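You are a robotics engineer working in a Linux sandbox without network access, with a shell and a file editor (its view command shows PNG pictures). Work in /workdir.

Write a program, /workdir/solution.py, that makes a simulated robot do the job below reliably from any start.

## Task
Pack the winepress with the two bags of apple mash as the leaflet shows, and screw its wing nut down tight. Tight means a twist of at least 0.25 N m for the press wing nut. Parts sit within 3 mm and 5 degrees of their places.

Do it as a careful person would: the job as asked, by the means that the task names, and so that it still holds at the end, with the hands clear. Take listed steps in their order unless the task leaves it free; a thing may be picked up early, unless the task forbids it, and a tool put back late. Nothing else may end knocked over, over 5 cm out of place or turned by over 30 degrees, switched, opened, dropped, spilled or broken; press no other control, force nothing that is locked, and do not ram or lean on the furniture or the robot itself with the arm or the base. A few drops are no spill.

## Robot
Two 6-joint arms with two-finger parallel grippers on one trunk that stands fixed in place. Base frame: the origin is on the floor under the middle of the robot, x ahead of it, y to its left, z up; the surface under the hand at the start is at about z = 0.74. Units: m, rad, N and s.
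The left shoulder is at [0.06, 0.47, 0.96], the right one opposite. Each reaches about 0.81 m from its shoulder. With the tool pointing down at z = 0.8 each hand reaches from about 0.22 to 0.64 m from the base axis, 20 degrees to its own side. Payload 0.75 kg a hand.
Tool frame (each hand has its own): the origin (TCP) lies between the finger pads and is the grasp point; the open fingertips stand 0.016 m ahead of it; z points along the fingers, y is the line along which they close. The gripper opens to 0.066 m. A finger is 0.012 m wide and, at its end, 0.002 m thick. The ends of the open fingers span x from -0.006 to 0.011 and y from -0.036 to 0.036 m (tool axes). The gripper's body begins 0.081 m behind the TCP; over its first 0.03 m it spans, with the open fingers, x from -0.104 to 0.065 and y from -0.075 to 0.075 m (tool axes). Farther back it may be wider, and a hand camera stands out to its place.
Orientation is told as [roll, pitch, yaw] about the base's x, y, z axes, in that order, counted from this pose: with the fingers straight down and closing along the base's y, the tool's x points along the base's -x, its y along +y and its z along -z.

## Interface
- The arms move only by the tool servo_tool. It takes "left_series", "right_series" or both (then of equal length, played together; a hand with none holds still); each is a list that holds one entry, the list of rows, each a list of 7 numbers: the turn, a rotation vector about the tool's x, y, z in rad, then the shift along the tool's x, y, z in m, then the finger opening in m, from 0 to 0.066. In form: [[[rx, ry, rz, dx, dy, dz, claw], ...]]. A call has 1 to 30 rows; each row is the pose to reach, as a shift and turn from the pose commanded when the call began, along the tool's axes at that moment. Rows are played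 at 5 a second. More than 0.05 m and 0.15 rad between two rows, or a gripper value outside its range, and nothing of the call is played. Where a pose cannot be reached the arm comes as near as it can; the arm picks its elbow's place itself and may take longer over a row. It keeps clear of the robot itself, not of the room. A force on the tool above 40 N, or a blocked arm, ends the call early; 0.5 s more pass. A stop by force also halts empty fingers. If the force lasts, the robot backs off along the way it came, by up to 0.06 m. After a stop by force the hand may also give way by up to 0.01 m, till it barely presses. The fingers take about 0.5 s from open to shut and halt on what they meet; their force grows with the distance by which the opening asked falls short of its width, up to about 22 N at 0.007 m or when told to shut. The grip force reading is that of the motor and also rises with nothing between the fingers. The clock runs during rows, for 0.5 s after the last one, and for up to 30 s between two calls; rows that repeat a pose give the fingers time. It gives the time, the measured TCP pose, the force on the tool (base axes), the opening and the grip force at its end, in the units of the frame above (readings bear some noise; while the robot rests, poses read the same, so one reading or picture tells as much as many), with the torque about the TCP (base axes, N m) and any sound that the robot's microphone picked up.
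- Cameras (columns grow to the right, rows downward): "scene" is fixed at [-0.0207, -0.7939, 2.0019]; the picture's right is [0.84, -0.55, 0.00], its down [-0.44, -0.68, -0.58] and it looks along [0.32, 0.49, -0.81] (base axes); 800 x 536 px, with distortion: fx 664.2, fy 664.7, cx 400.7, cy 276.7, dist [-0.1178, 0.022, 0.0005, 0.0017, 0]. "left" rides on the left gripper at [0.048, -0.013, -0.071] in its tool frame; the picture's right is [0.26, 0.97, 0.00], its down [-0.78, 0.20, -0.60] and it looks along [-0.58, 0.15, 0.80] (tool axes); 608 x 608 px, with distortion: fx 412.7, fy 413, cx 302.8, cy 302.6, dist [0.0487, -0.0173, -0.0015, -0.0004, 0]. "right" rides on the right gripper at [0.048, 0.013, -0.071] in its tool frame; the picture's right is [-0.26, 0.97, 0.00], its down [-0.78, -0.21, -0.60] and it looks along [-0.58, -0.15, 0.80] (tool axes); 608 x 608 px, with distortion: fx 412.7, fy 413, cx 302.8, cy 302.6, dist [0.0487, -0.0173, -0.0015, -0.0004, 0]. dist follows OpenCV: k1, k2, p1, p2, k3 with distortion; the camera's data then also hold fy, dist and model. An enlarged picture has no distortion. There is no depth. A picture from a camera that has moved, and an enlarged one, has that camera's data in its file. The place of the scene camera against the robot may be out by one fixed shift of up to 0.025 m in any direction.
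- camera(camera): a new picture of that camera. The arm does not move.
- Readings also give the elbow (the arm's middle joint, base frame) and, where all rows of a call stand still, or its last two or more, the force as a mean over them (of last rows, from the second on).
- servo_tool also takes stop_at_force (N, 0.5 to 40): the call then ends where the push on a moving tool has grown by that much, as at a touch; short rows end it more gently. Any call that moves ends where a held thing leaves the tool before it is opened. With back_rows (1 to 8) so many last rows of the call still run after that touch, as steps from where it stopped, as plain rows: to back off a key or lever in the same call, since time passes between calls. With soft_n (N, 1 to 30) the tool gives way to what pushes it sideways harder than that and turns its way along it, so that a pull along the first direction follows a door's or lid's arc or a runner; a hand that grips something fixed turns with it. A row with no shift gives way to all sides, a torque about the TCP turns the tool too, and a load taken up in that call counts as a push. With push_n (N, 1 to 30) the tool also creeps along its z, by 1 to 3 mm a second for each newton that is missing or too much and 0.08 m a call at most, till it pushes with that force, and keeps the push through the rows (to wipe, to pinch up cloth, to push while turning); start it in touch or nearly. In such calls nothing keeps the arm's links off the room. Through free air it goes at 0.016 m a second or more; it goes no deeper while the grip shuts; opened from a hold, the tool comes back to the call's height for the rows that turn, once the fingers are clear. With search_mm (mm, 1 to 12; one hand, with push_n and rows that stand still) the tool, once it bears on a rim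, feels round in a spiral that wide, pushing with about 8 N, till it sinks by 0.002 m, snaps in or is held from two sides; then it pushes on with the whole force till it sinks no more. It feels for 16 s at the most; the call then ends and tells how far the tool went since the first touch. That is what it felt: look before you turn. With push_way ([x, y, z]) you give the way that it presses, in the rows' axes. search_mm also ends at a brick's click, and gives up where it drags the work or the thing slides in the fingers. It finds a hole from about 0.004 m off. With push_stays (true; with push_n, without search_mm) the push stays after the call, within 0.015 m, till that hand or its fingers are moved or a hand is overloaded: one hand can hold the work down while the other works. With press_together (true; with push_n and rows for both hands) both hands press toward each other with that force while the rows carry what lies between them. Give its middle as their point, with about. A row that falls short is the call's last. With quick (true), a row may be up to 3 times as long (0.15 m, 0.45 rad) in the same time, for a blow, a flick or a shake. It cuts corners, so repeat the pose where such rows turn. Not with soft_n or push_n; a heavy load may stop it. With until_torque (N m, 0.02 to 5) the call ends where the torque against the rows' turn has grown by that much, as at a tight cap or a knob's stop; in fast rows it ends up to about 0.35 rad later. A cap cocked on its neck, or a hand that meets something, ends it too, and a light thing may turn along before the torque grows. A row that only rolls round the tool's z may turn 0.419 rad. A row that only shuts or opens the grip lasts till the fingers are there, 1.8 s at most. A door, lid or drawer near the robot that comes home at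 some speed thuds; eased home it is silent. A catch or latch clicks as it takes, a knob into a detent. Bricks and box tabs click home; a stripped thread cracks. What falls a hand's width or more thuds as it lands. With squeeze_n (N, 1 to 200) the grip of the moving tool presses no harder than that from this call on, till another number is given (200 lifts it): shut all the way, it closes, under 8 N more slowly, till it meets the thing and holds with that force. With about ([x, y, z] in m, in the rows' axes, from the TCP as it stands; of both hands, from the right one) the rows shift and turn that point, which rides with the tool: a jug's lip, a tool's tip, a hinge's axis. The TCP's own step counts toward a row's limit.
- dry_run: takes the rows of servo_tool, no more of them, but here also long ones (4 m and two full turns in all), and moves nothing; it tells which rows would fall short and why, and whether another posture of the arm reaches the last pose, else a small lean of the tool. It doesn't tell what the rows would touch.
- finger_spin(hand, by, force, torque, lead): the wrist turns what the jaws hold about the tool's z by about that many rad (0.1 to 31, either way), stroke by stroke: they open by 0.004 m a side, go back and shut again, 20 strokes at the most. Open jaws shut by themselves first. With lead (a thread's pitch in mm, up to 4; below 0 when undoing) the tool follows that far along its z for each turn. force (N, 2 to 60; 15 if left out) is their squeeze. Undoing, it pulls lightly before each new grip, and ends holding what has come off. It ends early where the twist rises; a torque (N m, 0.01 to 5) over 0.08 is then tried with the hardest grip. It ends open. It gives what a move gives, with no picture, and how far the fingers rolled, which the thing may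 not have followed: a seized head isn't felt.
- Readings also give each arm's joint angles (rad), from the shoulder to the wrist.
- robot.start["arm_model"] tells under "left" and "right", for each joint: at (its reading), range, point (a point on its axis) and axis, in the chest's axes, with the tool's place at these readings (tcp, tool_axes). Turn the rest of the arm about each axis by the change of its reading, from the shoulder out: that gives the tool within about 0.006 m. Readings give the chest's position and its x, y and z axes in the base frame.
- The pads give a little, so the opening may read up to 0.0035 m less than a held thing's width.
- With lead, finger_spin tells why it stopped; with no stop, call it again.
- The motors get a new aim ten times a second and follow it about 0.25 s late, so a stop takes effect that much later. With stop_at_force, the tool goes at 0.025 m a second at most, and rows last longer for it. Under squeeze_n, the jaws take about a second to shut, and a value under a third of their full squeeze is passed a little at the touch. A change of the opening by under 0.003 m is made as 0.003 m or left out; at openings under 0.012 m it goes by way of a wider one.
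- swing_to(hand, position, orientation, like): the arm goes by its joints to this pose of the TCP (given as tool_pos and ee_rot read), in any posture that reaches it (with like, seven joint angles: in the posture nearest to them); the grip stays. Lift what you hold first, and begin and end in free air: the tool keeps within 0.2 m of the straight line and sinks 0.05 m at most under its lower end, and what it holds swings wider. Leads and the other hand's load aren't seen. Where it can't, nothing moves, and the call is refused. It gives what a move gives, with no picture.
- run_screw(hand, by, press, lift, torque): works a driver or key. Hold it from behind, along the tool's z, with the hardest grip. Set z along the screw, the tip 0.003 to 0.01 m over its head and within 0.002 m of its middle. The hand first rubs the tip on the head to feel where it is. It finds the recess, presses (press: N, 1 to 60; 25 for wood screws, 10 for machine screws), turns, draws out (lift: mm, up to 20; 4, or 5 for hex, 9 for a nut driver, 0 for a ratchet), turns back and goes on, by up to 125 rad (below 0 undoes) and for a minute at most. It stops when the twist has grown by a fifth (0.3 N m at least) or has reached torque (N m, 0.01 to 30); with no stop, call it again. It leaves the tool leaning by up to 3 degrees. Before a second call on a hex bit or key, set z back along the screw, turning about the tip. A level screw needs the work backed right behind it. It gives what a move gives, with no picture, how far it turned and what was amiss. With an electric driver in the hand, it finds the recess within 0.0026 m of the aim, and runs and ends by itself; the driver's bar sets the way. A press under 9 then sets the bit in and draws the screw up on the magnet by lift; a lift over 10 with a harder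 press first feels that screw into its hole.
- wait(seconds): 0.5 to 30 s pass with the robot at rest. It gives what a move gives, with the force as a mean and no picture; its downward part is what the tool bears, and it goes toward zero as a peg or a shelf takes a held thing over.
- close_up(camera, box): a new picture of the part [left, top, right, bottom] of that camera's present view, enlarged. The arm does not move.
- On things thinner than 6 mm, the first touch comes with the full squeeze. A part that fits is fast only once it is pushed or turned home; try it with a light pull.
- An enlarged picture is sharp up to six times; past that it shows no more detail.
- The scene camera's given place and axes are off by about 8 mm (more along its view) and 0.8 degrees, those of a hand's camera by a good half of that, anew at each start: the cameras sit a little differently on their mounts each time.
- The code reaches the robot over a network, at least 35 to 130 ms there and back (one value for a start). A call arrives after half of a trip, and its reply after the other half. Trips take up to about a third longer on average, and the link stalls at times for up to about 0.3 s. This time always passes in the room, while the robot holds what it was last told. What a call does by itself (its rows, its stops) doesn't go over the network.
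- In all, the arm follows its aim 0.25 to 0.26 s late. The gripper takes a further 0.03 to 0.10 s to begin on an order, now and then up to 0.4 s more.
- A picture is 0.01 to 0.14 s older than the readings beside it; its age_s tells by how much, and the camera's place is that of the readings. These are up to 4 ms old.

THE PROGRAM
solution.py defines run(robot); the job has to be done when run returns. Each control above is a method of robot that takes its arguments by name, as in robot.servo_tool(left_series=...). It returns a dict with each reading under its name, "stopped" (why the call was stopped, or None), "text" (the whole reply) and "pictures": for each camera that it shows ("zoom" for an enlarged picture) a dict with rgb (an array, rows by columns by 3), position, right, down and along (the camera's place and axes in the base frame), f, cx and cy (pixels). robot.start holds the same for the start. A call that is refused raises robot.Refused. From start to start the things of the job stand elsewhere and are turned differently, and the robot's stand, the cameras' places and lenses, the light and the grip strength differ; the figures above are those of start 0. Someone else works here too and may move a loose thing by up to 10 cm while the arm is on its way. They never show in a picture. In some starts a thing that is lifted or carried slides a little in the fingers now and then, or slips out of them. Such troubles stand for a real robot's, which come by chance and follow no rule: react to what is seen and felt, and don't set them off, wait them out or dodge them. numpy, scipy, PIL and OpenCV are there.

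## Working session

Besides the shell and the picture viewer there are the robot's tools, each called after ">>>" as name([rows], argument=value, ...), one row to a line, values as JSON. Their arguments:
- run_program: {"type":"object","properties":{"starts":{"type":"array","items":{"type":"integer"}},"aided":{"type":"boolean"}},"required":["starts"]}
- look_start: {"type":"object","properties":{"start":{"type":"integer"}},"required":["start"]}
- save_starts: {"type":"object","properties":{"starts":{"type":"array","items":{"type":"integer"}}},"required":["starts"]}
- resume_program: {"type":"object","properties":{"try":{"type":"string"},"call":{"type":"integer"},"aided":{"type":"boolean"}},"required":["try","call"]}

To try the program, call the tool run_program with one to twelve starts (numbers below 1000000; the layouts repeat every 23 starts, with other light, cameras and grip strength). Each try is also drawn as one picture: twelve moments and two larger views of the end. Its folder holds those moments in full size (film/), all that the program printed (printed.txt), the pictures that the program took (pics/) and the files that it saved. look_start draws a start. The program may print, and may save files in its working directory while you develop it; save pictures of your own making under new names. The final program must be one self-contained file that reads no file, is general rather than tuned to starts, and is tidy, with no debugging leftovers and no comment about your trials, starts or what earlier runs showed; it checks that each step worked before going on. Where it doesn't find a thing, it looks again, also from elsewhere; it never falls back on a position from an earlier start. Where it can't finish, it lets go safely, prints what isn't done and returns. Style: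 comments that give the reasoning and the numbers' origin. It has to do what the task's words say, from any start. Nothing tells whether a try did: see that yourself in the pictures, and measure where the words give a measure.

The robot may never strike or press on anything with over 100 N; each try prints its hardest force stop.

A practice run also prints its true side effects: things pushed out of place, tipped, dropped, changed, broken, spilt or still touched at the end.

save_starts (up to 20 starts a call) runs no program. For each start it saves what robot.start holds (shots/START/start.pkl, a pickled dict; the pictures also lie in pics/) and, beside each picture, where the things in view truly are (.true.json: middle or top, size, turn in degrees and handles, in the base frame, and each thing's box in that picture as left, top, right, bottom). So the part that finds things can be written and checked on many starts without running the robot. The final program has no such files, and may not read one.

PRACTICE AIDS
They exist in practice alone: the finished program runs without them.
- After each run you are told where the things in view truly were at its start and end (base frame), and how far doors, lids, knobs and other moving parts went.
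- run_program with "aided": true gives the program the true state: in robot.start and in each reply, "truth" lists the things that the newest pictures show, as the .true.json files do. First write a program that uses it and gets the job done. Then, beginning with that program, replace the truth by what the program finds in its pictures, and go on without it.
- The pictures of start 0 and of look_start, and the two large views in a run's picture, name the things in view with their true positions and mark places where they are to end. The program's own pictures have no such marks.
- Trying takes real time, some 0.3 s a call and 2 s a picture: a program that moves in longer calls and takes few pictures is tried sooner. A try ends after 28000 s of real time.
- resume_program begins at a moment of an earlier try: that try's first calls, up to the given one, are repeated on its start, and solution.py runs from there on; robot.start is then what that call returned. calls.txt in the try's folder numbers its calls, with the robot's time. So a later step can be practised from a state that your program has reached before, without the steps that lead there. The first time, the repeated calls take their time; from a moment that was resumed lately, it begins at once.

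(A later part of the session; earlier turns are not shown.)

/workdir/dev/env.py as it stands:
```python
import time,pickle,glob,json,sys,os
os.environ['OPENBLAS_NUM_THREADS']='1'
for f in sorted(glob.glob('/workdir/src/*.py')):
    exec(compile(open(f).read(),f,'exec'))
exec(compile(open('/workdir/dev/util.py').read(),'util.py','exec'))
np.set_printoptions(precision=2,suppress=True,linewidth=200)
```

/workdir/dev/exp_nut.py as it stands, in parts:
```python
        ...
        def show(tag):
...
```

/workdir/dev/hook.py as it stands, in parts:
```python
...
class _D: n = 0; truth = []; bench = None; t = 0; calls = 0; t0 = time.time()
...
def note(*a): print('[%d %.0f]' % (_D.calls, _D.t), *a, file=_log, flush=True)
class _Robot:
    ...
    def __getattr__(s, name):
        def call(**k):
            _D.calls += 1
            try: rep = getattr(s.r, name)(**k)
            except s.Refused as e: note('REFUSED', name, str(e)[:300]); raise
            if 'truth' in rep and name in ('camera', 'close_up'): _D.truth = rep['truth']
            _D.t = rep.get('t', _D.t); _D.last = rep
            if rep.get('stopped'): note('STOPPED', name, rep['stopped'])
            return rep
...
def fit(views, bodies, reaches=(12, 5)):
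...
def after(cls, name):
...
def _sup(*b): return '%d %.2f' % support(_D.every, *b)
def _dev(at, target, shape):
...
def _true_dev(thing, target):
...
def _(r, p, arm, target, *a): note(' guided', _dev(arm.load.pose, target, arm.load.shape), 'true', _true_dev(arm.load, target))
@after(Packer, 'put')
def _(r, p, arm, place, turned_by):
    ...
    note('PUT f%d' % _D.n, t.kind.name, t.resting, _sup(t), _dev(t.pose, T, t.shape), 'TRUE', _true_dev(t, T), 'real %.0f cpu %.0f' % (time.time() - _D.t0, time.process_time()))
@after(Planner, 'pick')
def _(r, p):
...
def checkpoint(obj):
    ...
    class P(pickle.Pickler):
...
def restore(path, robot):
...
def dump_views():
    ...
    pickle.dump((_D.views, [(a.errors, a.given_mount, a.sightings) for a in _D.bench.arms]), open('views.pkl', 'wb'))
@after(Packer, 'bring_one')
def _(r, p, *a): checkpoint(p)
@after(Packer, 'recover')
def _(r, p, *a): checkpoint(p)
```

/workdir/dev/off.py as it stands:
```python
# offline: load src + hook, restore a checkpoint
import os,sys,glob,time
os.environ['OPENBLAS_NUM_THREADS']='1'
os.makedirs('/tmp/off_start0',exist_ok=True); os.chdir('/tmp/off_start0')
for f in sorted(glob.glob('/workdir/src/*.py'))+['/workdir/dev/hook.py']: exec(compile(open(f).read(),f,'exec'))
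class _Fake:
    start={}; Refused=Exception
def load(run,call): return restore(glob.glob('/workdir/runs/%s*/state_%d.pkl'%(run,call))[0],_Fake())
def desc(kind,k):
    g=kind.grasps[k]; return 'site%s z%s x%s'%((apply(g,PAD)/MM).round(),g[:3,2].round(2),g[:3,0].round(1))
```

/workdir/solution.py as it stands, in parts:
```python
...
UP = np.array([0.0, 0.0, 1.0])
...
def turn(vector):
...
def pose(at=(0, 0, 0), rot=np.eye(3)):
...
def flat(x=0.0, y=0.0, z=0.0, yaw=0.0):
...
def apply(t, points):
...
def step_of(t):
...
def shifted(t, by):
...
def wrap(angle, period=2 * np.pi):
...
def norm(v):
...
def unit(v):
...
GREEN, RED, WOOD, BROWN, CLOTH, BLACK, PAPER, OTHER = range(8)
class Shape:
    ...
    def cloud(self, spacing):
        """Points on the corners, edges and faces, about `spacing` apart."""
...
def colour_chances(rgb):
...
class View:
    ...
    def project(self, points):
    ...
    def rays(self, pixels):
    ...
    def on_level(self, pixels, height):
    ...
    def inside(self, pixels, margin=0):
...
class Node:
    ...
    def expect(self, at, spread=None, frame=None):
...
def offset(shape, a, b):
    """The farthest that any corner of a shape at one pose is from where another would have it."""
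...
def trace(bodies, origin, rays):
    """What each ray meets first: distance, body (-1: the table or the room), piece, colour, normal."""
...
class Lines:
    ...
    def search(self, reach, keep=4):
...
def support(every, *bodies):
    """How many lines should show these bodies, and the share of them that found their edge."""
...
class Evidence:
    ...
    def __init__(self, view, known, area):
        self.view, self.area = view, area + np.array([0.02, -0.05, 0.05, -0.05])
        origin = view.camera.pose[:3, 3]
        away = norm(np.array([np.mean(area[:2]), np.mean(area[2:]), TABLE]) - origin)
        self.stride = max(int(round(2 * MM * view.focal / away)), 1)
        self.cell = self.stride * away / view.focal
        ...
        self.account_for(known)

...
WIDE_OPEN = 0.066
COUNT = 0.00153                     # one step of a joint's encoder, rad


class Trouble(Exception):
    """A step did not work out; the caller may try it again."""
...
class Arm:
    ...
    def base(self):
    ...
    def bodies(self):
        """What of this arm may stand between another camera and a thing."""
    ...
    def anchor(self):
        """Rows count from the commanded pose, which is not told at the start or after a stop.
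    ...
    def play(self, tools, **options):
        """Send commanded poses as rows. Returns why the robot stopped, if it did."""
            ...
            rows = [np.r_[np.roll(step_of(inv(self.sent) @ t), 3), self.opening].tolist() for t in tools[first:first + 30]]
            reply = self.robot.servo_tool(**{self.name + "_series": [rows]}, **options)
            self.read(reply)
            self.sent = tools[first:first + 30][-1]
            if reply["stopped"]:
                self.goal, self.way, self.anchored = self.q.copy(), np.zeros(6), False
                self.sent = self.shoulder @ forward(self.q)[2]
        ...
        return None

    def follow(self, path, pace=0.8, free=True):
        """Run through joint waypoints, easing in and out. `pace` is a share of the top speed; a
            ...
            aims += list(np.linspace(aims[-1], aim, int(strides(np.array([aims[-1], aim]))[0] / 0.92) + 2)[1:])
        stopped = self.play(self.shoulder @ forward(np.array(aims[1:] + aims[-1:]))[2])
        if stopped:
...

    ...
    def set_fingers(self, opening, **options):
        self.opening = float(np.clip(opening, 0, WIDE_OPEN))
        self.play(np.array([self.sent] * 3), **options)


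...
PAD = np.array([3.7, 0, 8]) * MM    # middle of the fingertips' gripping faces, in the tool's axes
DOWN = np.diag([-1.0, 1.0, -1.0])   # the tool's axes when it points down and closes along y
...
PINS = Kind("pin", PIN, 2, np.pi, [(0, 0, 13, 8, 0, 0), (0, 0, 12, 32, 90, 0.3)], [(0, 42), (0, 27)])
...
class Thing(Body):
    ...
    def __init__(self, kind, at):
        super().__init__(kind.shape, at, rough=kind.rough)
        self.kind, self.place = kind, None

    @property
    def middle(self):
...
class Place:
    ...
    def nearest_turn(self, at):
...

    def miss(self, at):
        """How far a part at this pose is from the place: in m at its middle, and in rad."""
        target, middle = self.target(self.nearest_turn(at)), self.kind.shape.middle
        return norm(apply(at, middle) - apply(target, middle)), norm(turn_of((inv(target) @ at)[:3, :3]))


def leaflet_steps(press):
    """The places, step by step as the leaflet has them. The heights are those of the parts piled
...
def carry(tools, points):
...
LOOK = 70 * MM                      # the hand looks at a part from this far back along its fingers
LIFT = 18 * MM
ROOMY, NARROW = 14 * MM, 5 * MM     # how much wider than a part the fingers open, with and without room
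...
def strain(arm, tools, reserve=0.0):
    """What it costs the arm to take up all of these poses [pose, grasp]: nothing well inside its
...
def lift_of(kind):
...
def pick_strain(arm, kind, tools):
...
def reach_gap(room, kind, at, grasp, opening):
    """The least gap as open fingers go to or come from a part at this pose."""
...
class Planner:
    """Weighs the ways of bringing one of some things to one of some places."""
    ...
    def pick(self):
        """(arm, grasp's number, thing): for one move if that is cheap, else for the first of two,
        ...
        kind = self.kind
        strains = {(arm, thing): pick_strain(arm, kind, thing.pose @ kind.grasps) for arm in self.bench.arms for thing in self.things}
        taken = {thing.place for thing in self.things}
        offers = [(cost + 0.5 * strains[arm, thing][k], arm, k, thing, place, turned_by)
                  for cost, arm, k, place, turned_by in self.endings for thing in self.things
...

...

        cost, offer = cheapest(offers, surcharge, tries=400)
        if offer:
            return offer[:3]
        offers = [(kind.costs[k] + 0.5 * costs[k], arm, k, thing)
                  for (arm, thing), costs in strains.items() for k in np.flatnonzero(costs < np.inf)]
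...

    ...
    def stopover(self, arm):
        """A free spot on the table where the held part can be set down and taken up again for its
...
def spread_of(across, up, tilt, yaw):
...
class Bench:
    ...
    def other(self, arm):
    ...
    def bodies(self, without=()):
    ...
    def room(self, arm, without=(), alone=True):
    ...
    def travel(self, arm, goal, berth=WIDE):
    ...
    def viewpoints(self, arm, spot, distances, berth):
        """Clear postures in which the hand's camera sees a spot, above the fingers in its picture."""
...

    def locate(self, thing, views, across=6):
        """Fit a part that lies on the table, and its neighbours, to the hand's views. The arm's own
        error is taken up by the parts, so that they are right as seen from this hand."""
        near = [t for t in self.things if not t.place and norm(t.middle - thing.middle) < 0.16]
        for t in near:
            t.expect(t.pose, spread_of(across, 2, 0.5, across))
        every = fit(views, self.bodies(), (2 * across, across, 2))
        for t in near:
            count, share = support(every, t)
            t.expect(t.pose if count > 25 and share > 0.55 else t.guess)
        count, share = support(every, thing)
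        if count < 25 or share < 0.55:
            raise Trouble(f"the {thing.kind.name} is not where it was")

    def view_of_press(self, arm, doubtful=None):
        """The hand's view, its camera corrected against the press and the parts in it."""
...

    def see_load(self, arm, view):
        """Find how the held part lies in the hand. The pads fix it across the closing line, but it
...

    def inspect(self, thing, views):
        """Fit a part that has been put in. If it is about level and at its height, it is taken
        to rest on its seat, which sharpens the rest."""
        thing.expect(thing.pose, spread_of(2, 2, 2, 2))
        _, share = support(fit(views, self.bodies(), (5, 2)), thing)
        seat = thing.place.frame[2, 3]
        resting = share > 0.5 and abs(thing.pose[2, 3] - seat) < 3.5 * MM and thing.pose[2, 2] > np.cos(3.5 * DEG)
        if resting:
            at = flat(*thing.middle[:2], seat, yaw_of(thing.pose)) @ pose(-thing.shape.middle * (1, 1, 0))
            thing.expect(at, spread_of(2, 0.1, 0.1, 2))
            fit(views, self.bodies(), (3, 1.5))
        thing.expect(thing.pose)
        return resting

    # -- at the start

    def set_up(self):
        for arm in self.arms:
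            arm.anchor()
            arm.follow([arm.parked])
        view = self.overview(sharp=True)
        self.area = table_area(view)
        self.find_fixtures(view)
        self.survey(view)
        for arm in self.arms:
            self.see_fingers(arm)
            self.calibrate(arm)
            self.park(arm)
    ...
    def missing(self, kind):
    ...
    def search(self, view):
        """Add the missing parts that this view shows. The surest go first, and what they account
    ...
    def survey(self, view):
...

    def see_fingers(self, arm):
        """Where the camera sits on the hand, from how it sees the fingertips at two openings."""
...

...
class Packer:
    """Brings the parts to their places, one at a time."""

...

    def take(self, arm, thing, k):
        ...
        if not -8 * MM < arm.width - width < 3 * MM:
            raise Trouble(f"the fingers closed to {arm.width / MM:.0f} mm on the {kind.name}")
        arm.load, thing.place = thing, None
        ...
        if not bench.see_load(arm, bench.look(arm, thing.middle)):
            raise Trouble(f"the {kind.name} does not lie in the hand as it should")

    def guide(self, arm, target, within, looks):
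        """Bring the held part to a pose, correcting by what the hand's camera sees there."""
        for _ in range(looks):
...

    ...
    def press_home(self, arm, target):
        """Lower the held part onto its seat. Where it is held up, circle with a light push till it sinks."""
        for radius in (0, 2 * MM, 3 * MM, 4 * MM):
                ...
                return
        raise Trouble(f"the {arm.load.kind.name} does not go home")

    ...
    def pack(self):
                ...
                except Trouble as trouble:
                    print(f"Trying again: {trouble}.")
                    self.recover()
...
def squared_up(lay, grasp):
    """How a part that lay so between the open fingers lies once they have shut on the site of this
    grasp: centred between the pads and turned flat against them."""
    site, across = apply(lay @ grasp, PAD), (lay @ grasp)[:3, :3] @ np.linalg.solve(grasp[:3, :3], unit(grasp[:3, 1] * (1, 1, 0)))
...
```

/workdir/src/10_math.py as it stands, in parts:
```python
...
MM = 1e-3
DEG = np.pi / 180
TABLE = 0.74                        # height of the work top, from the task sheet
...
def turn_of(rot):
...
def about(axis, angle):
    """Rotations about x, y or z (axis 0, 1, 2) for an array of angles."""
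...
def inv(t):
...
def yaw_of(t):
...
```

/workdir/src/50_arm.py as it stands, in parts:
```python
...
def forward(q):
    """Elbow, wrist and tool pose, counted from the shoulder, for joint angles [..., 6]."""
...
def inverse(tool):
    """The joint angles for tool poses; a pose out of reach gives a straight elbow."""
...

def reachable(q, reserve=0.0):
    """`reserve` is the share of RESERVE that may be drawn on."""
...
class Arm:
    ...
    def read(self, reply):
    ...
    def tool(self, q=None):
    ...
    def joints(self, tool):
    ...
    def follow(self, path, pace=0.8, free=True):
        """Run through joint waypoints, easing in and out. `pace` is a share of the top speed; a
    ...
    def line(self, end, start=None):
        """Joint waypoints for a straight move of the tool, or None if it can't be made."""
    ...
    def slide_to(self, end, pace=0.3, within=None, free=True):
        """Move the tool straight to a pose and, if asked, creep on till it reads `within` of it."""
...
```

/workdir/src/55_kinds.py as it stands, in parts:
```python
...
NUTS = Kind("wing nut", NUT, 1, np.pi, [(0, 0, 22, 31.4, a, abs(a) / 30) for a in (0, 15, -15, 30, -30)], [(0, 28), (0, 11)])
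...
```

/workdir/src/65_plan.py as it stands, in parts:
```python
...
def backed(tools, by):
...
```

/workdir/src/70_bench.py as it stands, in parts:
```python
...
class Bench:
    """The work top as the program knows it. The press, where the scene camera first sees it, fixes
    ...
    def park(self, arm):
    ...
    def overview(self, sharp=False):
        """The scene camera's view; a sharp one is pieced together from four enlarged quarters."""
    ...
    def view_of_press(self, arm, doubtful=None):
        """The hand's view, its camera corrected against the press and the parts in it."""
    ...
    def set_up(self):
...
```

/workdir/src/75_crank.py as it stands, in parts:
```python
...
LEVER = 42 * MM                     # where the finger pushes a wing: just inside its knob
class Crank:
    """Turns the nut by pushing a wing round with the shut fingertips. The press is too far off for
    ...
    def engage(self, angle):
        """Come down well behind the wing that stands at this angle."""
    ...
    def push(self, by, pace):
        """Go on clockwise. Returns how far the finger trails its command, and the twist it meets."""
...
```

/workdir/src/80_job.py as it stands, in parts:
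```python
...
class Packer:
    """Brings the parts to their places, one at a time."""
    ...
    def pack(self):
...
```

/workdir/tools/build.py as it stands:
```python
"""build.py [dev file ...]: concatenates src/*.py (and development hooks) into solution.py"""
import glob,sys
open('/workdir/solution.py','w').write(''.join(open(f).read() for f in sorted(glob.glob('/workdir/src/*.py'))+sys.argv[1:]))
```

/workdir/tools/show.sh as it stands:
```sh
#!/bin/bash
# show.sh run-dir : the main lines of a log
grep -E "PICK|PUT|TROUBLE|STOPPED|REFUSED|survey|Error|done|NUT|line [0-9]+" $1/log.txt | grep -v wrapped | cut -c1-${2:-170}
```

```bash
cd /workdir && python3 - <<'EOF'
import sys; sys.path.insert(0,'/workdir/tools'); from ed import *
sub('50','''def reachable(''','''def jacobian(q):
    """How the TCP shifts with each joint."""
    tools = forward(q + np.vstack([np.zeros(6), 1e-5 * np.eye(6)]))[2]
    return (tools[1:, :3, 3] - tools[0, :3, 3]).T / 1e-5


def reachable(''')
EOF
cat > dev/exp_run.py <<'EOF'
LOG = []
@after(Arm, 'play')
def _(r, a, *x, **k):
    if not r: LOG.append((a.name, inverse(inv(a.shoulder) @ a.sent), a.q.copy(), a.force.copy(), np.array(_D.last[a.name + '_torque'])))
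def nut_test(P):
    b = P.bench; nut = [t for t in b.things if t.kind is NUTS][0]
    def tr(): return [(t['centre'], t['foot_top_z'][0], t['yaw'], t.get('tilt')) for t in _D.truth if 'nut' in t['name']]
    c = Crank(b, nut); note('NUT crank', c.arm.name, c.rot[:, 2], c.rot[:, 0], tr())
    a0 = yaw_of(nut.pose); c.engage(a0); c.push(50 * DEG, .15); arm = c.arm
    while a0 - c.angle < 5.4 * 2 * np.pi:
        c.height = TABLE + 216.5 * MM - 1.8 * MM * (a0 - c.angle) / 2 / np.pi
        c.push(90 * DEG, .2)
    last = c.angle
    for n in range(200):
        lag, twist = c.push(6 * DEG, .15)
        note('NUT', n, 'angle %.0f lag %.1f twist %.2f' % (c.angle / DEG, lag / MM, twist), c.arm.force)
        if lag > 11 * MM or twist > .4: break
    c.angle += lag / LEVER
    ahead = about(2, c.angle) @ (0, -1, 0); goal = arm.joints(c.tools(c.angle))
    P.crank = c; checkpoint(P)
    K = np.array([130, 310, 260, 30, 60, 30.])
    for F in (0, 4, 8, 12, 16, 20, 24, 28, 32):
        arm.follow([goal + jacobian(goal).T @ (F * ahead) / K], .1, free=False)
        d = (arm.tool() - c.tools(c.angle))[:3, 3] @ about(2, c.angle) / MM; f = -arm.force @ about(2, c.angle)
        b.robot.camera(camera='scene'); note('NUT push', F, 'at', d, 'force', f, tr(), [k for k in _D.last if 'sound' in k])
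    arm.follow([goal], .1, free=False); note(_D.last['text'])
    c.arm.slide_to(c.tools(c.angle + 25 * DEG), .15); c.arm.slide_to(backed(c.arm.tool(), .06)); b.view_of_press(c.arm); b.park(c.arm); b.overview()
def run(robot):
    try:
        if robot.start.get('t', 0) > 1: P = restore(open('/workdir/dev/resume.txt').read().strip(), robot)
        else:
            b = Bench(robot); b.set_up(); P = Packer(b); checkpoint(P)
        P.pack()
        nut_test(P)
    except Exception: note(traceback.format_exc())
    pickle.dump(LOG, open('stiff.pkl', 'wb'))
    dump_views(); note('done real %.0f cpu %.0f' % (time.time() - _D.t0, time.process_time()))
EOF
python3 - <<'EOF'
import sys; sys.path.insert(0,'/workdir/tools'); from ed import *
sub('dev/hook.py',"            if rep.get('stopped')","""            for line in rep.get('text', '').split('\\n'):
                if any(w in line.lower() for w in ('sound', 'heard', 'thud', 'crack', 'click')): note('SOUND', line[:200])
            if rep.get('stopped')""")
sub('tools/show.sh','PICK|','PICK|SOUND|')
EOF
python3 tools/build.py dev/hook.py dev/exp_run.py; echo /workdir/runs/017_start2/state_753.pkl > dev/resume.txt
```

```text
(no output)
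```

>>> resume_program(try="017_start2", call=753, aided=true)

```text
start 2: the program ran to its end; ended at 1099 s after 60 calls; force stops 0; side effects: none; picture: runs/018_start2/film.png
truly, at the start (base frame, m): apple mash bag middle [0.369, 0.16, 0.774], turned 29.0 degrees; basket half middle [0.498, 0.112, 0.785], turned -101.0 degrees; locking pin middle [0.343, -0.222, 0.768], turned -129.0 degrees; press board middle [0.326, 0.361, 0.755], turned 140.0 degrees; press block middle [0.509, -0.498, 0.751], turned 20.0 degrees; press block middle [0.444, -0.412, 0.751], turned -107.0 degrees; apple mash bag middle [0.296, -0.098, 0.774], turned 75.0 degrees; basket half middle [0.585, -0.157, 0.785], turned 86.0 degrees; locking pin middle [0.31, -0.262, 0.768], turned -129.0 degrees; press board middle [0.538, 0.361, 0.755], turned 130.0 degrees; press block middle [0.309, -0.393, 0.751], turned -65.0 degrees; press block middle [0.621, -0.412, 0.751], turned 55.0 degrees; press wing nut middle [0.573, -0.297, 0.757], turned -176.0 degrees; pin holder middle [0.327, -0.242, 0.755], turned -129.0 degrees
truly, at the end (base frame, m): apple mash bag middle [0.421, -0.102, 0.838], turned 90.0 degrees; basket half middle [0.486, -0.1, 0.841], turned -90.0 degrees; locking pin middle [0.45, -0.175, 0.884], turned -90.0 degrees; press board middle [0.477, -0.103, 0.887], turned -91.0 degrees; press block middle [0.422, -0.1, 0.935], turned -92.0 degrees; press block middle [0.451, -0.072, 0.913], turned 1.0 degrees; apple mash bag middle [0.48, -0.098, 0.838], turned -89.0 degrees; basket half middle [0.416, -0.1, 0.841], turned 90.0 degrees; locking pin middle [0.451, -0.025, 0.884], turned -91.0 degrees; press board middle [0.423,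 -0.099, 0.887], turned 90.0 degrees; press block middle [0.449, -0.129, 0.913], turned 180.0 degrees; press block middle [0.478, -0.101, 0.935], turned 88.0 degrees; press wing nut middle [0.45, -0.1, 0.963], turned -139.0 degrees; pin holder middle [0.327, -0.242, 0.755], turned -129.0 degrees; leaflet middle [0.802, -0.028, 0.873], turned -96.0 degrees
```

```bash
cd /workdir && cut -c1-220 runs/018_start2/log.txt | tail -52; cat > /tmp/t2.py <<'EOF'
exec(open('/workdir/dev/env.py').read())
L=pickle.load(open('runs/018_start2/stiff.pkl','rb'))
D=[];T=[]
for n,c,q,f,t in L:
    tools=forward(q+np.vstack([np.zeros(6),1e-5*np.eye(6)]))[2]
    Jw=np.array([turn_of(x[:3,:3]@tools[0,:3,:3].T) for x in tools[1:]]).T/1e-5
    T.append(-(jacobian(q).T@f+Jw.T@t)); D.append(c-q)
D=np.array(D);T=np.array(T)
for j in range(6):
    p=np.polyfit(D[:,j],T[:,j],1); print(j,p,np.std(T[:,j]-np.polyval(p,D[:,j])).round(2),np.ptp(D[:,j]).round(3))
EOF
python3 /tmp/t2.py
```

```text
[753 0] NUT crank right [ 0.25  0.23 -0.94] [-0.68 -0.64 -0.34] []
[781 1064] NUT 0 angle -2015 lag 0.4 twist 0.12 [-0.5 -3.  -1.5]
[782 1065] NUT 1 angle -2021 lag 1.0 twist 0.18 [-2.5 -3.6 -0.9]
[783 1066] NUT 2 angle -2027 lag 0.4 twist 0.14 [-1.9 -3.  -0.6]
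[784 1068] NUT 3 angle -2033 lag 0.8 twist 0.21 [-3.  -4.2 -0.1]
[785 1069] NUT 4 angle -2039 lag 1.2 twist 0.17 [-2.4 -3.7 -0.5]
[786 1070] NUT 5 angle -2045 lag 1.3 twist 0.13 [-2.  -3.2 -0.8]
[787 1071] NUT 6 angle -2051 lag 1.2 twist 0.15 [-2.2 -4.2 -0.9]
[788 1072] NUT 7 angle -2057 lag 0.3 twist 0.20 [-4.  -3.5 -0.8]
[789 1074] NUT 8 angle -2063 lag -0.1 twist 0.17 [-3.6 -3.3 -0.1]
[790 1075] NUT 9 angle -2069 lag 0.3 twist 0.16 [-3.8 -3.1 -1.1]
[791 1076] NUT 10 angle -2075 lag 1.3 twist 0.11 [-3.  -3.8 -0.2]
[792 1077] NUT 11 angle -2081 lag 1.6 twist 0.15 [-4.3 -3.6 -0.6]
[793 1078] NUT 12 angle -2087 lag 2.2 twist 0.11 [-4.  -3.8 -0.2]
[794 1080] NUT 13 angle -2093 lag 2.8 twist 0.10 [-4.1 -3.9  0.1]
[795 1081] NUT 14 angle -2099 lag 5.0 twist 0.12 [-5.1 -3.3  0.5]
[796 1082] NUT 15 angle -2105 lag 5.6 twist 0.11 [-5.1 -2.9 -0.5]
[797 1083] NUT 16 angle -2111 lag 8.2 twist 0.09 [-3.8 -1.1  0.6]
[798 1084] NUT 17 angle -2117 lag 11.5 twist 0.04 [-5.6 -3.9 -0.9]
[798 1084] checkpoint 798
[800 1086] NUT push 0 at [ 0.71  1.55 -0.62] force [-5.01  0.95 -0.7 ] [([0.45, -0.1, 0.963], 0.946, -124.0, 0)] []
[802 1088] NUT push 4 at [ 0.31 -0.6   0.03] force [-4.52 -2.38  0.8 ] [([0.45, -0.1, 0.963], 0.946, -126.0, 0)] []
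[804 1090] NUT push 8 at [-0.45 -2.88  0.04] force [-2.99 -5.31  1.3 ] [([0.45, -0.1, 0.963], 0.946, -128.0, 0)] []
[806 1092] NUT push 12 at [-0.75 -6.02  0.95] force [ 1.64 -9.29  5.8 ] [([0.45, -0.1, 0.963], 0.946, -131.0, 0)] []
[808 1094] NUT push 16 at [-1.12 -6.86  2.78] force [ -4.39 -10.71   4.  ] [([0.45, -0.1, 0.963], 0.946, -132.0, 0)] []
[810 1095] NUT push 20 at [-1.08 -7.7   2.47] force [  2.4  -15.96  -3.4 ] [([0.45, -0.1, 0.963], 0.946, -135.0, 0)] []
[812 1097] NUT push 24 at [-1.22 -9.1   1.95] force [  6.99 -18.91  -2.6 ] [([0.45, -0.1, 0.963], 0.946, -137.0, 0)] []
[813 1099] STOPPED servo_tool stopped in row 5 (right hand): the arm was blocked (hand on something outside); the commanded pose is now the measured one
[813 1099] TROUBLE f2 the right arm was stopped: stopped in row 5 (right hand): the arm was blocked (hand on something outside); the commanded pose is now the measured one
[813 1099] Traceback (most recent call last):
  File "solution.py", line 1880, in run
    nut_test(P)
    ~~~~~~~~^^^
  File "solution.py", line 1869, in nut_test
    arm.follow([goal + jacobian(goal).T @ (F * ahead) / K], .1, free=False)
    ~~~~~~~~~~^^^^^^^^^^^^^^^^^^^^^^^^^^^^^^^^^^^^^^^^^^^^^^^^^^^^^^^^^^^^^
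  File "solution.py", line 865, in follow
    raise Trouble(f"the {self.name} arm was stopped: {stopped}")
<run_path>.Trouble: the right arm was stopped: stopped in row 5 (right hand): the arm was blocked (hand on something outside); the commanded pose is now the measured one

[813 1099] done real 281 cpu 1
0 [80.91  0.08] 0.32 0.128
1 [2.27 0.01] 0.81 0.04
2 [125.6   -0.03] 0.64 0.033
3 [54.64 -0.05] 0.18 0.061
4 [-72.57  -0.72] 0.75 0.021
5 [ 7.46 -0.02] 0.05 0.026
```

```bash
cd /workdir && python3 - <<'EOF'
import sys; sys.path.insert(0,'/workdir/tools'); from ed import *
# ---- arm
sub('50','''            reply = self.robot.servo_tool(**{self.name + "_series": [rows]}, **options)
''','''            try:
                reply = self.robot.servo_tool(**{self.name + "_series": [rows]}, **options)
            except self.robot.Refused as refusal:
                return str(refusal)
''')
sub('50','def follow(self, path, pace=0.8, free=True):','def follow(self, path, pace=0.8, free=True, **options):')
sub('50','aims[1:] + aims[-1:]))[2])','aims[1:] + aims[-1:]))[2], **options)')
sub('50','''        self.play(np.array([self.sent] * 3), **options)''','''        self.play(np.array([self.sent] * 3), **options)''')
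sub('50','''COUNT = 0.00153                     # one step of a joint's encoder, rad
''','''COUNT = 0.00153                     # one step of a joint's encoder, rad
STIFFNESS = np.array([100, 300, 220, 30, 60, 30])       # N m / rad, roughly, from leaning on a stop
''')
# ---- kinds
sub('55','''        self.kind, self.place = kind, None
''','''        self.kind, self.place = kind, None
        self.resting, self.times_put, self.times_set_down = False, 0, 0
''')
sub('55','''    def miss(self, at):
        """How far a part at this pose is from the place: in m at its middle, and in rad."""
        target, middle = self.target(self.nearest_turn(at)), self.kind.shape.middle
        return norm(apply(at, middle) - apply(target, middle)), norm(turn_of((inv(target) @ at)[:3, :3]))
''','''    def miss(self, at):
        """How far a part at this pose is from the place, as a share of the 3 mm and 5 degrees allowed."""
        target, middle = self.target(self.nearest_turn(at)), self.kind.shape.middle
        turned_by = 0 if self.kind is NUTS else norm(turn_of((inv(target) @ at)[:3, :3]))
        return max(norm(apply(at, middle) - apply(target, middle)) / (3 * MM), turned_by / (5 * DEG))
''')
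# ---- bench
cut('70','    def locate(','    def view_of_press','''    def locate(self, thing, views, across=6):
        """Fit a part and its loose neighbours to the hand's views. The arm's own error is taken up
        by the parts, so that they are right as seen from this hand."""
        near = [t for t in self.things if t is thing or not t.place and norm(t.middle - thing.middle) < 0.16]
        for t in near:
            t.expect(t.pose, spread_of(across, 2, 0.5, across))
        every = fit(views, self.bodies(), (2 * across, across, 2))
        for t in near:
            count, share = support(every, t)
            t.expect(t.pose if count > 25 and share > 0.55 else t.guess)
        count, share = support(every, thing)
        if count < 25 or share < 0.55:
            raise Trouble(f"the {thing.kind.name} is not where it was")

''')
cut('70','    def inspect(','    # -- at the start','''    def inspect(self, thing, views):
        """Fit a part that has been put in: once level on its seat, which gives the sharper answer,
        and once free. It rests on its seat unless the free fit matches clearly better."""
        seated = flat(*thing.middle[:2], thing.place.frame[2, 3], yaw_of(thing.pose)) @ pose(-thing.shape.middle * (1, 1, 0))
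        results = []
        for at, spread, bonus in ((seated, spread_of(3, 0.1, 0.1, 3), 0.1), (thing.pose, spread_of(3, 3, 3, 3), 0)):
            thing.expect(at, spread)
            results.append((support(fit(views, self.bodies(), (7, 3, 1.5)), thing)[1] + bonus, bonus > 0, thing.pose))
        share, level, at = max(results, key=lambda result: result[0])
        thing.expect(at)
        thing.resting = level
        if share < 0.6:
            raise Trouble(f"the {thing.kind.name} is not seen in its place")

    def undisturbed(self):
        """Whether the scene camera shows no bare table where a loose part should lie."""
        view = self.overview()
        green = colour_chances(view.rgb)[..., GREEN]
        for thing in (t for t in self.things if not t.place and t.kind is not PINS):
            pixels = view.project(apply(thing.pose, thing.shape.cloud(9 * MM)))
            pixels = pixels[view.inside(pixels)]
            pixels = pixels[trace([thing] + view.hiders, self.scene.pose[:3, 3], view.rays(pixels))[1] == 0].round().astype(int)
            if len(pixels) > 10 and green[pixels[:, 1], pixels[:, 0]].mean() > 0.55:
                return False
        return True

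''')
sub('70','''    def see_fingers(''','''    def scout(self, kind):
        """Look for a missing part with the hands' cameras, all round the press."""
        for radius in (0.16, 0.33):
            for angle in np.arange(8) * 45 * DEG:
                spot = apply(self.press.pose, about(2, angle) @ (radius, 0, 0))
                arm = self.arms[int(spot[1] < 0)]
                options = self.viewpoints(arm, spot, (0.28, 0.4), 0.06) if spot[0] > self.area[0] else []
                if len(options):
                    self.park(self.other(arm))
                    self.travel(arm, options[arm.tool(options)[:, 2, 2].argmin()])
                    self.search(self.look(arm, spot))
                if not self.missing(kind):
                    return

    def see_fingers(''')
sub('45','''        away = norm(np.array([np.mean(area[:2]), np.mean(area[2:]), TABLE]) - origin)
''','''        away = min(norm(view.on_level(view.centre, TABLE) - origin), 2 * (origin[2] - TABLE))
''')
# ---- planner
sub('65','''        if offer:
            return offer[:3]
''','''        if offer and (cost < 12 or offer[2].times_set_down):
            return offer[:3]
''')
sub('65','''        strains = {(arm, thing): pick_strain(arm, kind, thing.pose @ kind.grasps) for arm in self.bench.arms for thing in self.things}
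''','''        strains = {(arm, thing): pick_strain(arm, kind, thing.pose @ kind.grasps)
                   for arm in self.bench.arms for thing in self.things}
''')
EOF
cat > src/75_crank.py <<'EOF'


# ---------------------------------------------------------------- screwing the nut down

WING = 25.3 * MM                    # height of the wings' axis above the nut's underside
LEVER = 42 * MM                     # where the finger pushes a wing: just inside its knob
PITCH = 1.8 * MM                    # of the spindle's thread
SEAT = TABLE + 206 * MM             # top of the upper blocks
TIGHT = 0.40                        # N m: well over the 0.25 asked, and short of dragging the blocks round


class Crank:
    """Turns the nut by pushing a wing round with the shut fingertips. The press is too far off for
    a hand to stand upright over it, but this way the hand may lean, and never has to let go."""

    def __init__(self, bench, nut):
        self.bench, self.nut, self.height = bench, nut, nut.pose[2, 3]
        self.axis, offers = bench.press.pose[:3, 3] * (1, 1, 0), []
        for arm in bench.arms:
            heading = np.arctan2(*(self.axis - arm.base[:3, 3])[1::-1])
            for lean in np.arange(0, 57, 4):
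                for roll in np.arange(0, 360, 45):
                    self.rot = about(2, heading) @ about(1, -lean * DEG) @ DOWN @ about(2, roll * DEG)
                    tools = self.tools(np.arange(25) * 15 * DEG)
                    cost = strain(arm, tools[:, None])[0] + (lean / 30) ** 2 + abs(arm.joints(tools)[0, 5]) / 10
                    if cost < np.inf and carry(tools, arm.palm.corners)[..., 2].min() > self.height + 50 * MM:
                        offers.append((cost, arm, self.rot))
        if not offers:
            raise Trouble("no hand reaches all round the wing nut")
        _, self.arm, self.rot = min(offers, key=lambda offer: offer[0])
        self.idle = []              # (angle, twist read) while the nut runs freely: the arm's own friction

    def tools(self, angles):
        """The tool's poses that touch a wing at these angles from behind, 12 mm from the tip.
        There the wing's axis and the fingers' are 12 mm apart."""
        out = about(2, np.asarray(angles))[..., 0]
        touch = self.axis + LEVER * out + (self.height + WING) * UP - 12 * MM * unit(np.cross(self.rot[:, 2], out))
        return pose(touch - self.rot @ (PAD[0], 0, 2 * MM), self.rot)

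    def see_nut(self):
        """Find the nut's height and turn from two sides."""
        bench, arm, nut, views = self.bench, self.arm, self.nut, []
        bench.park(bench.other(arm))
        arm.opening = 0
        for angle in (0, np.pi):
            bench.travel(arm, arm.joints(backed(self.tools(angle), 70 * MM)))
            views.append(bench.view_of_press(arm, nut))
        results = []
        for yaw in np.arange(9) * 20 * DEG:
            nut.expect(flat(*self.axis[:2], self.height, yaw), spread_of(0.5, 3, 0.5, 10))
            results.append((np.prod(support(fit(views, [nut], (10, 4, 1.5)), nut)), nut.pose))
        nut.expect(max(results, key=lambda result: result[0])[1])
        self.height = nut.pose[2, 3]
        if support(fit(views, [nut], (1.5,)), nut)[1] < 0.55:
            raise Trouble("the wing nut is not seen on the spindle")

    def push(self, by, force=0.0, **options):
        """Go on clockwise from where the wing is, with `force` on top. Returns how far it went, and the twist read."""
        arm, before = self.arm, self.angle
        path = arm.joints(self.tools(np.linspace(before, before - by, int(by / (8 * DEG)) + 2)[1:]))
        arm.follow(path + jacobian(path[-1]).T @ about(2, before - by) @ (0, -force, 0) / STIFFNESS, 0.2, free=False, **options)
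        angles = before + np.arange(-by / DEG - 20, 20, 0.25) * DEG
        self.angle = angles[norm((self.tools(angles) - arm.tool())[:, :3, 3]).argmin()]
        self.height = max(self.height - PITCH * (before - self.angle) / (2 * np.pi), SEAT)
        self.nut.expect(flat(*self.axis[:2], self.height, self.angle))
        return before - self.angle, LEVER * arm.force @ about(2, self.angle)[:, 1]

    def tighten(self):
        """Go on in steps so short that the arm can't strip the thread. Where the nut holds back,
        push harder by degrees till the twist, less the arm's friction, is enough."""
        force, start = 0.0, self.angle
        while start - self.angle < 6 * np.pi:
            went, twist = self.push(6 * DEG, force)
            nearby = [idle for angle, idle in self.idle if abs(wrap(angle - self.angle)) < 25 * DEG]
            twist -= np.clip(np.median(nearby or [0.2]), 0.1, 0.3)
            if twist > TIGHT and went < 6 * DEG:
                return twist
            force = force + 1.5 if went < 3.5 * DEG else max(force - 1.5 * (went > 6 * DEG), 0)
            if force > 30:
                raise Trouble("the finger is stuck at the wing nut")
        raise Trouble("the wing nut does not come tight")

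    def screw_down(self):
        bench, arm = self.bench, self.arm
        self.see_nut()
        self.angle = yaw_of(self.nut.pose) + 55 * DEG           # comes down well behind a wing
        arm.slide_to(backed(self.tools(self.angle), 50 * MM))
        bench.view_of_press(arm)
        arm.slide_to(self.tools(self.angle), 0.2)
        # Till the last turn the steps are long, with a stop in case the pile is higher than it should be.
        while self.height > SEAT + 1.2 * PITCH:
            self.idle.append((self.angle, self.push(50 * DEG, stop_at_force=15)[1]))
            self.idle[-1] = self.angle, self.idle[-1][1]
        twist = self.tighten()
        arm.slide_to(self.tools(self.angle + 25 * DEG), 0.15, free=False)
        arm.slide_to(backed(arm.tool(arm.goal), 50 * MM))
        self.see_nut()
        if self.height > SEAT + 3 * MM:
            raise Trouble("the wing nut is held up above the blocks")
        return twist
EOF
cat > src/80_job.py <<'EOF'


# ---------------------------------------------------------------- the job

def squared_up(lay, grasp):
    """How a part that lay so between the open fingers lies once they have shut on the site of this
    grasp: centred between the pads and turned flat against them."""
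    site, across = apply(lay @ grasp, PAD), lay[:3, :3] @ unit(grasp[:3, 1] * (1, 1, 0))
    return pose(site * (1, 0, 1), turn(np.cross(across, (0, 1, 0)))) @ pose(-site) @ lay


class Packer:
    """Brings the parts to their places, one at a time."""

    def __init__(self, bench):
        self.bench, self.steps, self.twist = bench, leaflet_steps(bench.press.pose), None
        self.planner = self.errand = None

    # -- one part

    def take(self, arm, thing, k):
        bench, kind = self.bench, thing.kind
        grasp, width = kind.grasps[k], kind.widths[k]

        def look():
            return bench.view_of_press(arm, thing) if thing.place else bench.look(arm, thing.middle)

        roomy = reach_gap(bench.room(arm, [thing]), kind, thing.pose, grasp, width + ROOMY) > 4 * MM
        arm.opening = min(width + (ROOMY if roomy else NARROW + 2 * MM), WIDE_OPEN)
        bench.travel(arm, arm.joints(backed(thing.pose @ grasp, LOOK)))
        views = []
        for ahead, across in ((32 * MM, 7), (0, 3)):
            views.append(look())
            bench.locate(thing, views, across)
            arm.slide_to(backed(thing.pose @ grasp, ahead), within=1.2 * MM)
        bench.locate(thing, views + [look()], 2)
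        if norm(step_of(inv(thing.pose @ grasp) @ arm.tool())[:3]) > 1.5 * MM:
            arm.slide_to(thing.pose @ grasp, within=1.2 * MM)
        arm.set_fingers(0)
        if not -8 * MM < arm.width - width < 3 * MM:
            raise Trouble(f"the fingers closed to {arm.width / MM:.0f} mm on the {kind.name}")
        arm.load, self.errand, thing.place = thing, thing.place, None
        arm.grip = arm.gripped = squared_up(inv(arm.tool()) @ thing.pose, grasp)
        arm.grip_seen = 0.85
        arm.slide_to(shifted(arm.tool(arm.goal), lift_of(kind) * UP), 0.2)
        if not bench.see_load(arm, bench.look(arm, thing.middle)):
            raise Trouble(f"the {kind.name} does not lie in the hand as it should")

    def guide(self, arm, target, within, looks):
        """Bring the held part to a pose, correcting by what the hand's camera sees there."""
        for _ in range(looks):
            arm.slide_to(target @ inv(arm.grip), 0.2, within=max(0.7 * within, 0.7 * MM))
            self.bench.see_load(arm, self.bench.view_of_press(arm))
            if offset(arm.load.shape, arm.load.pose, target) < within:
                return

    def press_home(self, arm, target):
        """Lower the held part onto its seat. Where it is held up, circle with a light push till it sinks."""
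        for radius in (0, 2 * MM, 3 * MM, 4 * MM):
            high = arm.load.pose[2, 3] - target[2, 3]
            if radius:
                angles = np.linspace(0, 4 * np.pi, 17)[1:]
                circle = np.c_[np.cos(angles), np.sin(angles), np.zeros(16)] * radius * np.sin(angles / 4)[:, None]
                tools = np.array([shifted(target @ inv(arm.grip), shift + max(high - 4 * MM, -MM) * UP) for shift in circle])
                arm.follow(arm.joints(tools), 0.04, free=False)
                high = (arm.tool() @ arm.grip)[2, 3] - target[2, 3]
            for _ in range(8):
                arm.slide_to(shifted(target, max(high - 5 * MM, -MM) * UP) @ inv(arm.grip), 0.15, free=False)
                before, high = high, (arm.tool() @ arm.grip)[2, 3] - target[2, 3]
                if before < 4 * MM or before - high < 2 * MM:
                    break
            self.bench.see_load(arm, self.bench.view_of_press(arm))
            if arm.load.pose[2, 3] - target[2, 3] < 4.5 * MM:
                return
        raise Trouble(f"the {arm.load.kind.name} does not go home")

    def let_go(self, arm, spare):
        thing, arm.load = arm.load, None
        thing.expect(arm.tool() @ arm.grip)
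        arm.set_fingers(arm.width + 2 * MM + spare)
        return thing

    def put(self, arm, place, turned_by):
        bench, kind, way = self.bench, place.kind, place.kind.way
        if self.errand is place:                # it was only lifted off its seat, to be set straight
            way = [(0, lift_of(kind)), way[-1]]
        else:
            bench.travel(arm, arm.joints(place.target(turned_by, *way[0]) @ inv(arm.grip)))
        self.errand = place
        bench.see_load(arm, bench.view_of_press(arm))
        for out, up in way[:-1]:
            self.guide(arm, place.target(turned_by, out, up), 2 * MM, 2)
        self.guide(arm, place.target(turned_by, *way[-1]), MM, 3)
        self.press_home(arm, place.target(turned_by))
        if kind is NUTS:                        # start it on its thread
            for twist in np.arange(1, 7) * 15 * DEG:
                tool = place.target(turned_by - twist, 0, -3 * MM) @ inv(arm.grip)
                if arm.line(tool) is None or arm.line(backed(tool, LOOK), tool) is None:
                    break
                arm.slide_to(tool, free=False)
        thing = self.let_go(arm, NARROW)
        thing.place, thing.resting, views = place, False, []
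        thing.times_put += 1
        for back in (30 * MM, 40 * MM):
            arm.slide_to(backed(arm.tool(arm.goal), back), 0.25)
            views.append(bench.view_of_press(arm, thing))
        bench.inspect(thing, views)

    def set_down(self, arm, at):
        bench, self.errand = self.bench, None
        bench.travel(arm, arm.joints(shifted(at, LIFT * UP) @ inv(arm.grip)))
        bench.see_load(arm, bench.look(arm, at[:3, 3]))
        arm.slide_to(shifted(at, 3 * MM * UP) @ inv(arm.grip), 0.2, within=2 * MM)
        arm.slide_to(shifted(at, -2 * MM * UP) @ inv(arm.grip), 0.15, free=False)
        thing = self.let_go(arm, ROOMY - 2 * MM)
        thing.expect(at)
        thing.times_set_down += 1
        arm.slide_to(backed(arm.tool(arm.goal), LOOK))
        bench.locate(thing, [bench.look(arm, thing.middle)], 4)

    def bring_one(self, places):
        bench, kind = self.bench, places[0].kind
        if not bench.undisturbed() or bench.missing(kind):
            self.look_round()
        if bench.missing(kind):
            bench.scout(kind)
        things = [t for t in bench.things if t.kind is kind and t.place in (None, *places)]
        if not things:
            raise Trouble(f"no {kind.name} is in sight")
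        self.planner = Planner(bench, things, places)
        arm, k, thing = self.planner.pick()
        bench.park(bench.other(arm))
        self.take(arm, thing, k)
        offer = self.planner.place(arm)
        if offer:
            self.put(arm, *offer)
        else:
            self.set_down(arm, self.planner.stopover(arm))

    # -- after a mishap

    def free_hand(self, arm):
        """Put down what the hand still holds, and draw it back."""
        bench = self.bench
        if not arm.anchored:
            arm.anchor()
        if arm.load:
            arm.set_fingers(0)
            if arm.width < 4 * MM:
                bench.things.remove(arm.load)
                arm.load = None
        if arm.load:
            raised = arm.line(shifted(arm.tool(), lift_of(arm.load.kind) * UP))
            if raised is not None:
                arm.follow(raised[1:], 0.2)
            bench.see_load(arm, bench.look(arm, arm.tool()[:3, 3]))
            self.set_down(arm, self.planner.stopover(arm))
        elif arm.tool()[2, 3] < TABLE + 0.27:
            if arm.width > 4 * MM:
                arm.set_fingers(max(arm.opening, arm.width + NARROW))
            back = arm.line(backed(arm.tool(), 50 * MM))
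            if back is not None:
                arm.follow(back[1:], 0.3)

    def look_round(self):
        for arm in self.bench.arms:
            self.bench.park(arm)
        self.bench.survey(self.bench.overview(sharp=True))

    def recover(self):
        for arm in self.bench.arms:
            if abs(arm.goal - arm.parked).max() > 0.1:
                self.free_hand(arm)
        self.look_round()

    def persist(self, action, done, tries):
        """Repeat an action till it is done, putting things in order after each mishap."""
        shaken = False
        for _ in range(tries):
            if not shaken and done():
                return
            try:
                self.recover() if shaken else action()
                shaken = False
            except Trouble as trouble:
                print(f"Trying again: {trouble}.")
                shaken = True
        if shaken or not done():
            raise Trouble("it did not work out after many tries")

    # -- the whole job

    def open_places(self, places):
        """Those that lack their part. One that sits off by more than the pictures' own error
        leaves of the tolerance is set straight; the more often it has been, the more is let pass."""
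        return [p for p in places if not any(t.place is p and t.resting and p.miss(t.pose) < 0.6 + 0.1 * t.times_put
                                             for t in self.bench.things)]

    def screw_down(self):
        self.twist = Crank(self.bench, next(t for t in self.bench.things if t.kind is NUTS)).screw_down()

    def pack(self):
        for places in self.steps:
            self.persist(lambda: self.bring_one(self.open_places(places)), lambda: not self.open_places(places), 16)
        self.persist(self.screw_down, lambda: self.twist, 8)

    def stand_back(self):
        for arm in self.bench.arms:
            try:
                if arm.load or not arm.anchored or not self.twist and abs(arm.goal - arm.parked).max() > 0.1:
                    self.free_hand(arm)
                self.bench.park(arm)
            except Trouble as trouble:
                print(f"Could not draw back: {trouble}.")

    def report(self):
        for places in self.steps[:-1]:
            for place in places:
                if not any(t.place is place and t.resting and place.miss(t.pose) < 1 for t in self.bench.things):
                    print(f"Not done: a {place.kind.name} is not in its place.")
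        print(f"The wing nut is tight, at about {self.twist:.2f} N m." if self.twist else "Not done: the wing nut is not tight.")


def run(robot):
    bench, packer = Bench(robot), None
    try:
        bench.set_up()
        packer = Packer(bench)
        packer.pack()
    except Trouble as trouble:
        print(f"Stopping: {trouble}.")
    if packer:
        packer.stand_back()
        packer.report()
    else:
        print("Not done: nothing has been packed.")
EOF
python3 - <<'EOF'
import sys; sys.path.insert(0,'/workdir/tools'); from ed import *
sub('75','''            self.idle.append((self.angle, self.push(50 * DEG, stop_at_force=15)[1]))
            self.idle[-1] = self.angle, self.idle[-1][1]
''','''            _, twist = self.push(50 * DEG, stop_at_force=15)
            self.idle.append((self.angle, twist))
''')
cut('dev/hook.py',"@after(Packer, 'put')","@after(Planner, 'pick')","""_inspect = Bench.inspect
def _i(b, t, views):
    try: _inspect(b, t, views)
    finally:
        T = t.place.target(t.place.nearest_turn(t.pose))
        note('PUT f%d' % _D.n, t.kind.name, t.resting, _sup(t), _dev(t.pose, T, t.shape), 'TRUE', _true_dev(t, T), 'real %.0f' % (time.time() - _D.t0))
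Bench.inspect = _i
def _nut(): return [(t['foot_top_z'][0], t['yaw'], t.get('tilt')) for t in _D.truth if 'nut' in t['name']]
@after(Crank, 'see_nut')
def _(r, c): note('NUT f%d' % _D.n, c.arm.name, 'lean %.0f' % (np.arccos(-c.rot[2, 2]) / DEG), _sup(c.nut), 'z %.1f yaw %.0f' % ((c.height - TABLE) / MM, yaw_of(c.nut.pose) / DEG), _nut())
@after(Crank, 'push')
def _(r, c, by, force=0, **k): note('  crank %.0f F %.1f: angle %.0f went %.1f twist %.2f' % (by / DEG, force, c.angle / DEG, r[0] / DEG, r[1]), c.arm.force)
@after(Bench, 'undisturbed')
def _(r, b):
    if not r: note('TROUBLE disturbed')
""")
cut('dev/hook.py',"@after(Packer, 'bring_one')",None,"""@after(Packer, 'bring_one')
def _(r, p, *a): checkpoint(p)
@after(Packer, 'recover')
def _(r, p, *a): checkpoint(p)
@after(Packer, '__init__')
def _(r, p, *a): _D.packer = p; checkpoint(p)
_run = run
def run(robot):
    try:
        if robot.start.get('t', 0) > 1:
            P = _D.packer = restore(open('/workdir/dev/resume.txt').read().strip(), robot)
            try: P.pack()
            except Trouble as e: print('Stopping', e)
            P.stand_back(); P.report()
        else: _run(robot)
        b = _D.bench; b.overview(); seen = list(_D.truth)
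        for v in reversed(_D.views):
            seen += [t for t in v['truth'] if not any(t['name'] == u['name'] and norm(np.subtract(t['centre'], u['centre'])) < .012 for u in seen)]
        _D.truth = seen
        if seen: note('FINAL', ' '.join(t.kind.name[:3] + _true_dev(t, t.place.target(t.place.nearest_turn(t.pose))).replace('.0', '') for t in b.things if t.place))
    except Exception: note(traceback.format_exc())
    dump_views(); note('done real %.0f cpu %.0f' % (time.time() - _D.t0, time.process_time()))
""")
sub('tools/show.sh','PICK|','PICK|FINAL|')
EOF
python3 tools/build.py dev/hook.py && python3 -m pyflakes solution.py 2>&1 | grep -v "redefinition\|undefined name '\(KIND\|true_pose\|draw\)" | head; python3 - <<'EOF'
import pickle
exec(open('/workdir/dev/off.py').read())
V,_=pickle.load(open('/workdir/runs/018_start2/views.pkl','rb'))
print([t for t in V[-1]['truth'] if 'nut' in t['name']])
EOF
```

```text
python3.13: No module named pyflakes
[{'name': 'press wing nut', 'centre': [0.45, -0.1, 0.974], 'size': [0.122, 0.065, 0.034], 'yaw': 152.0, 'tilt': 0, 'foot_top_z': [0.957, 0.991]}]
```

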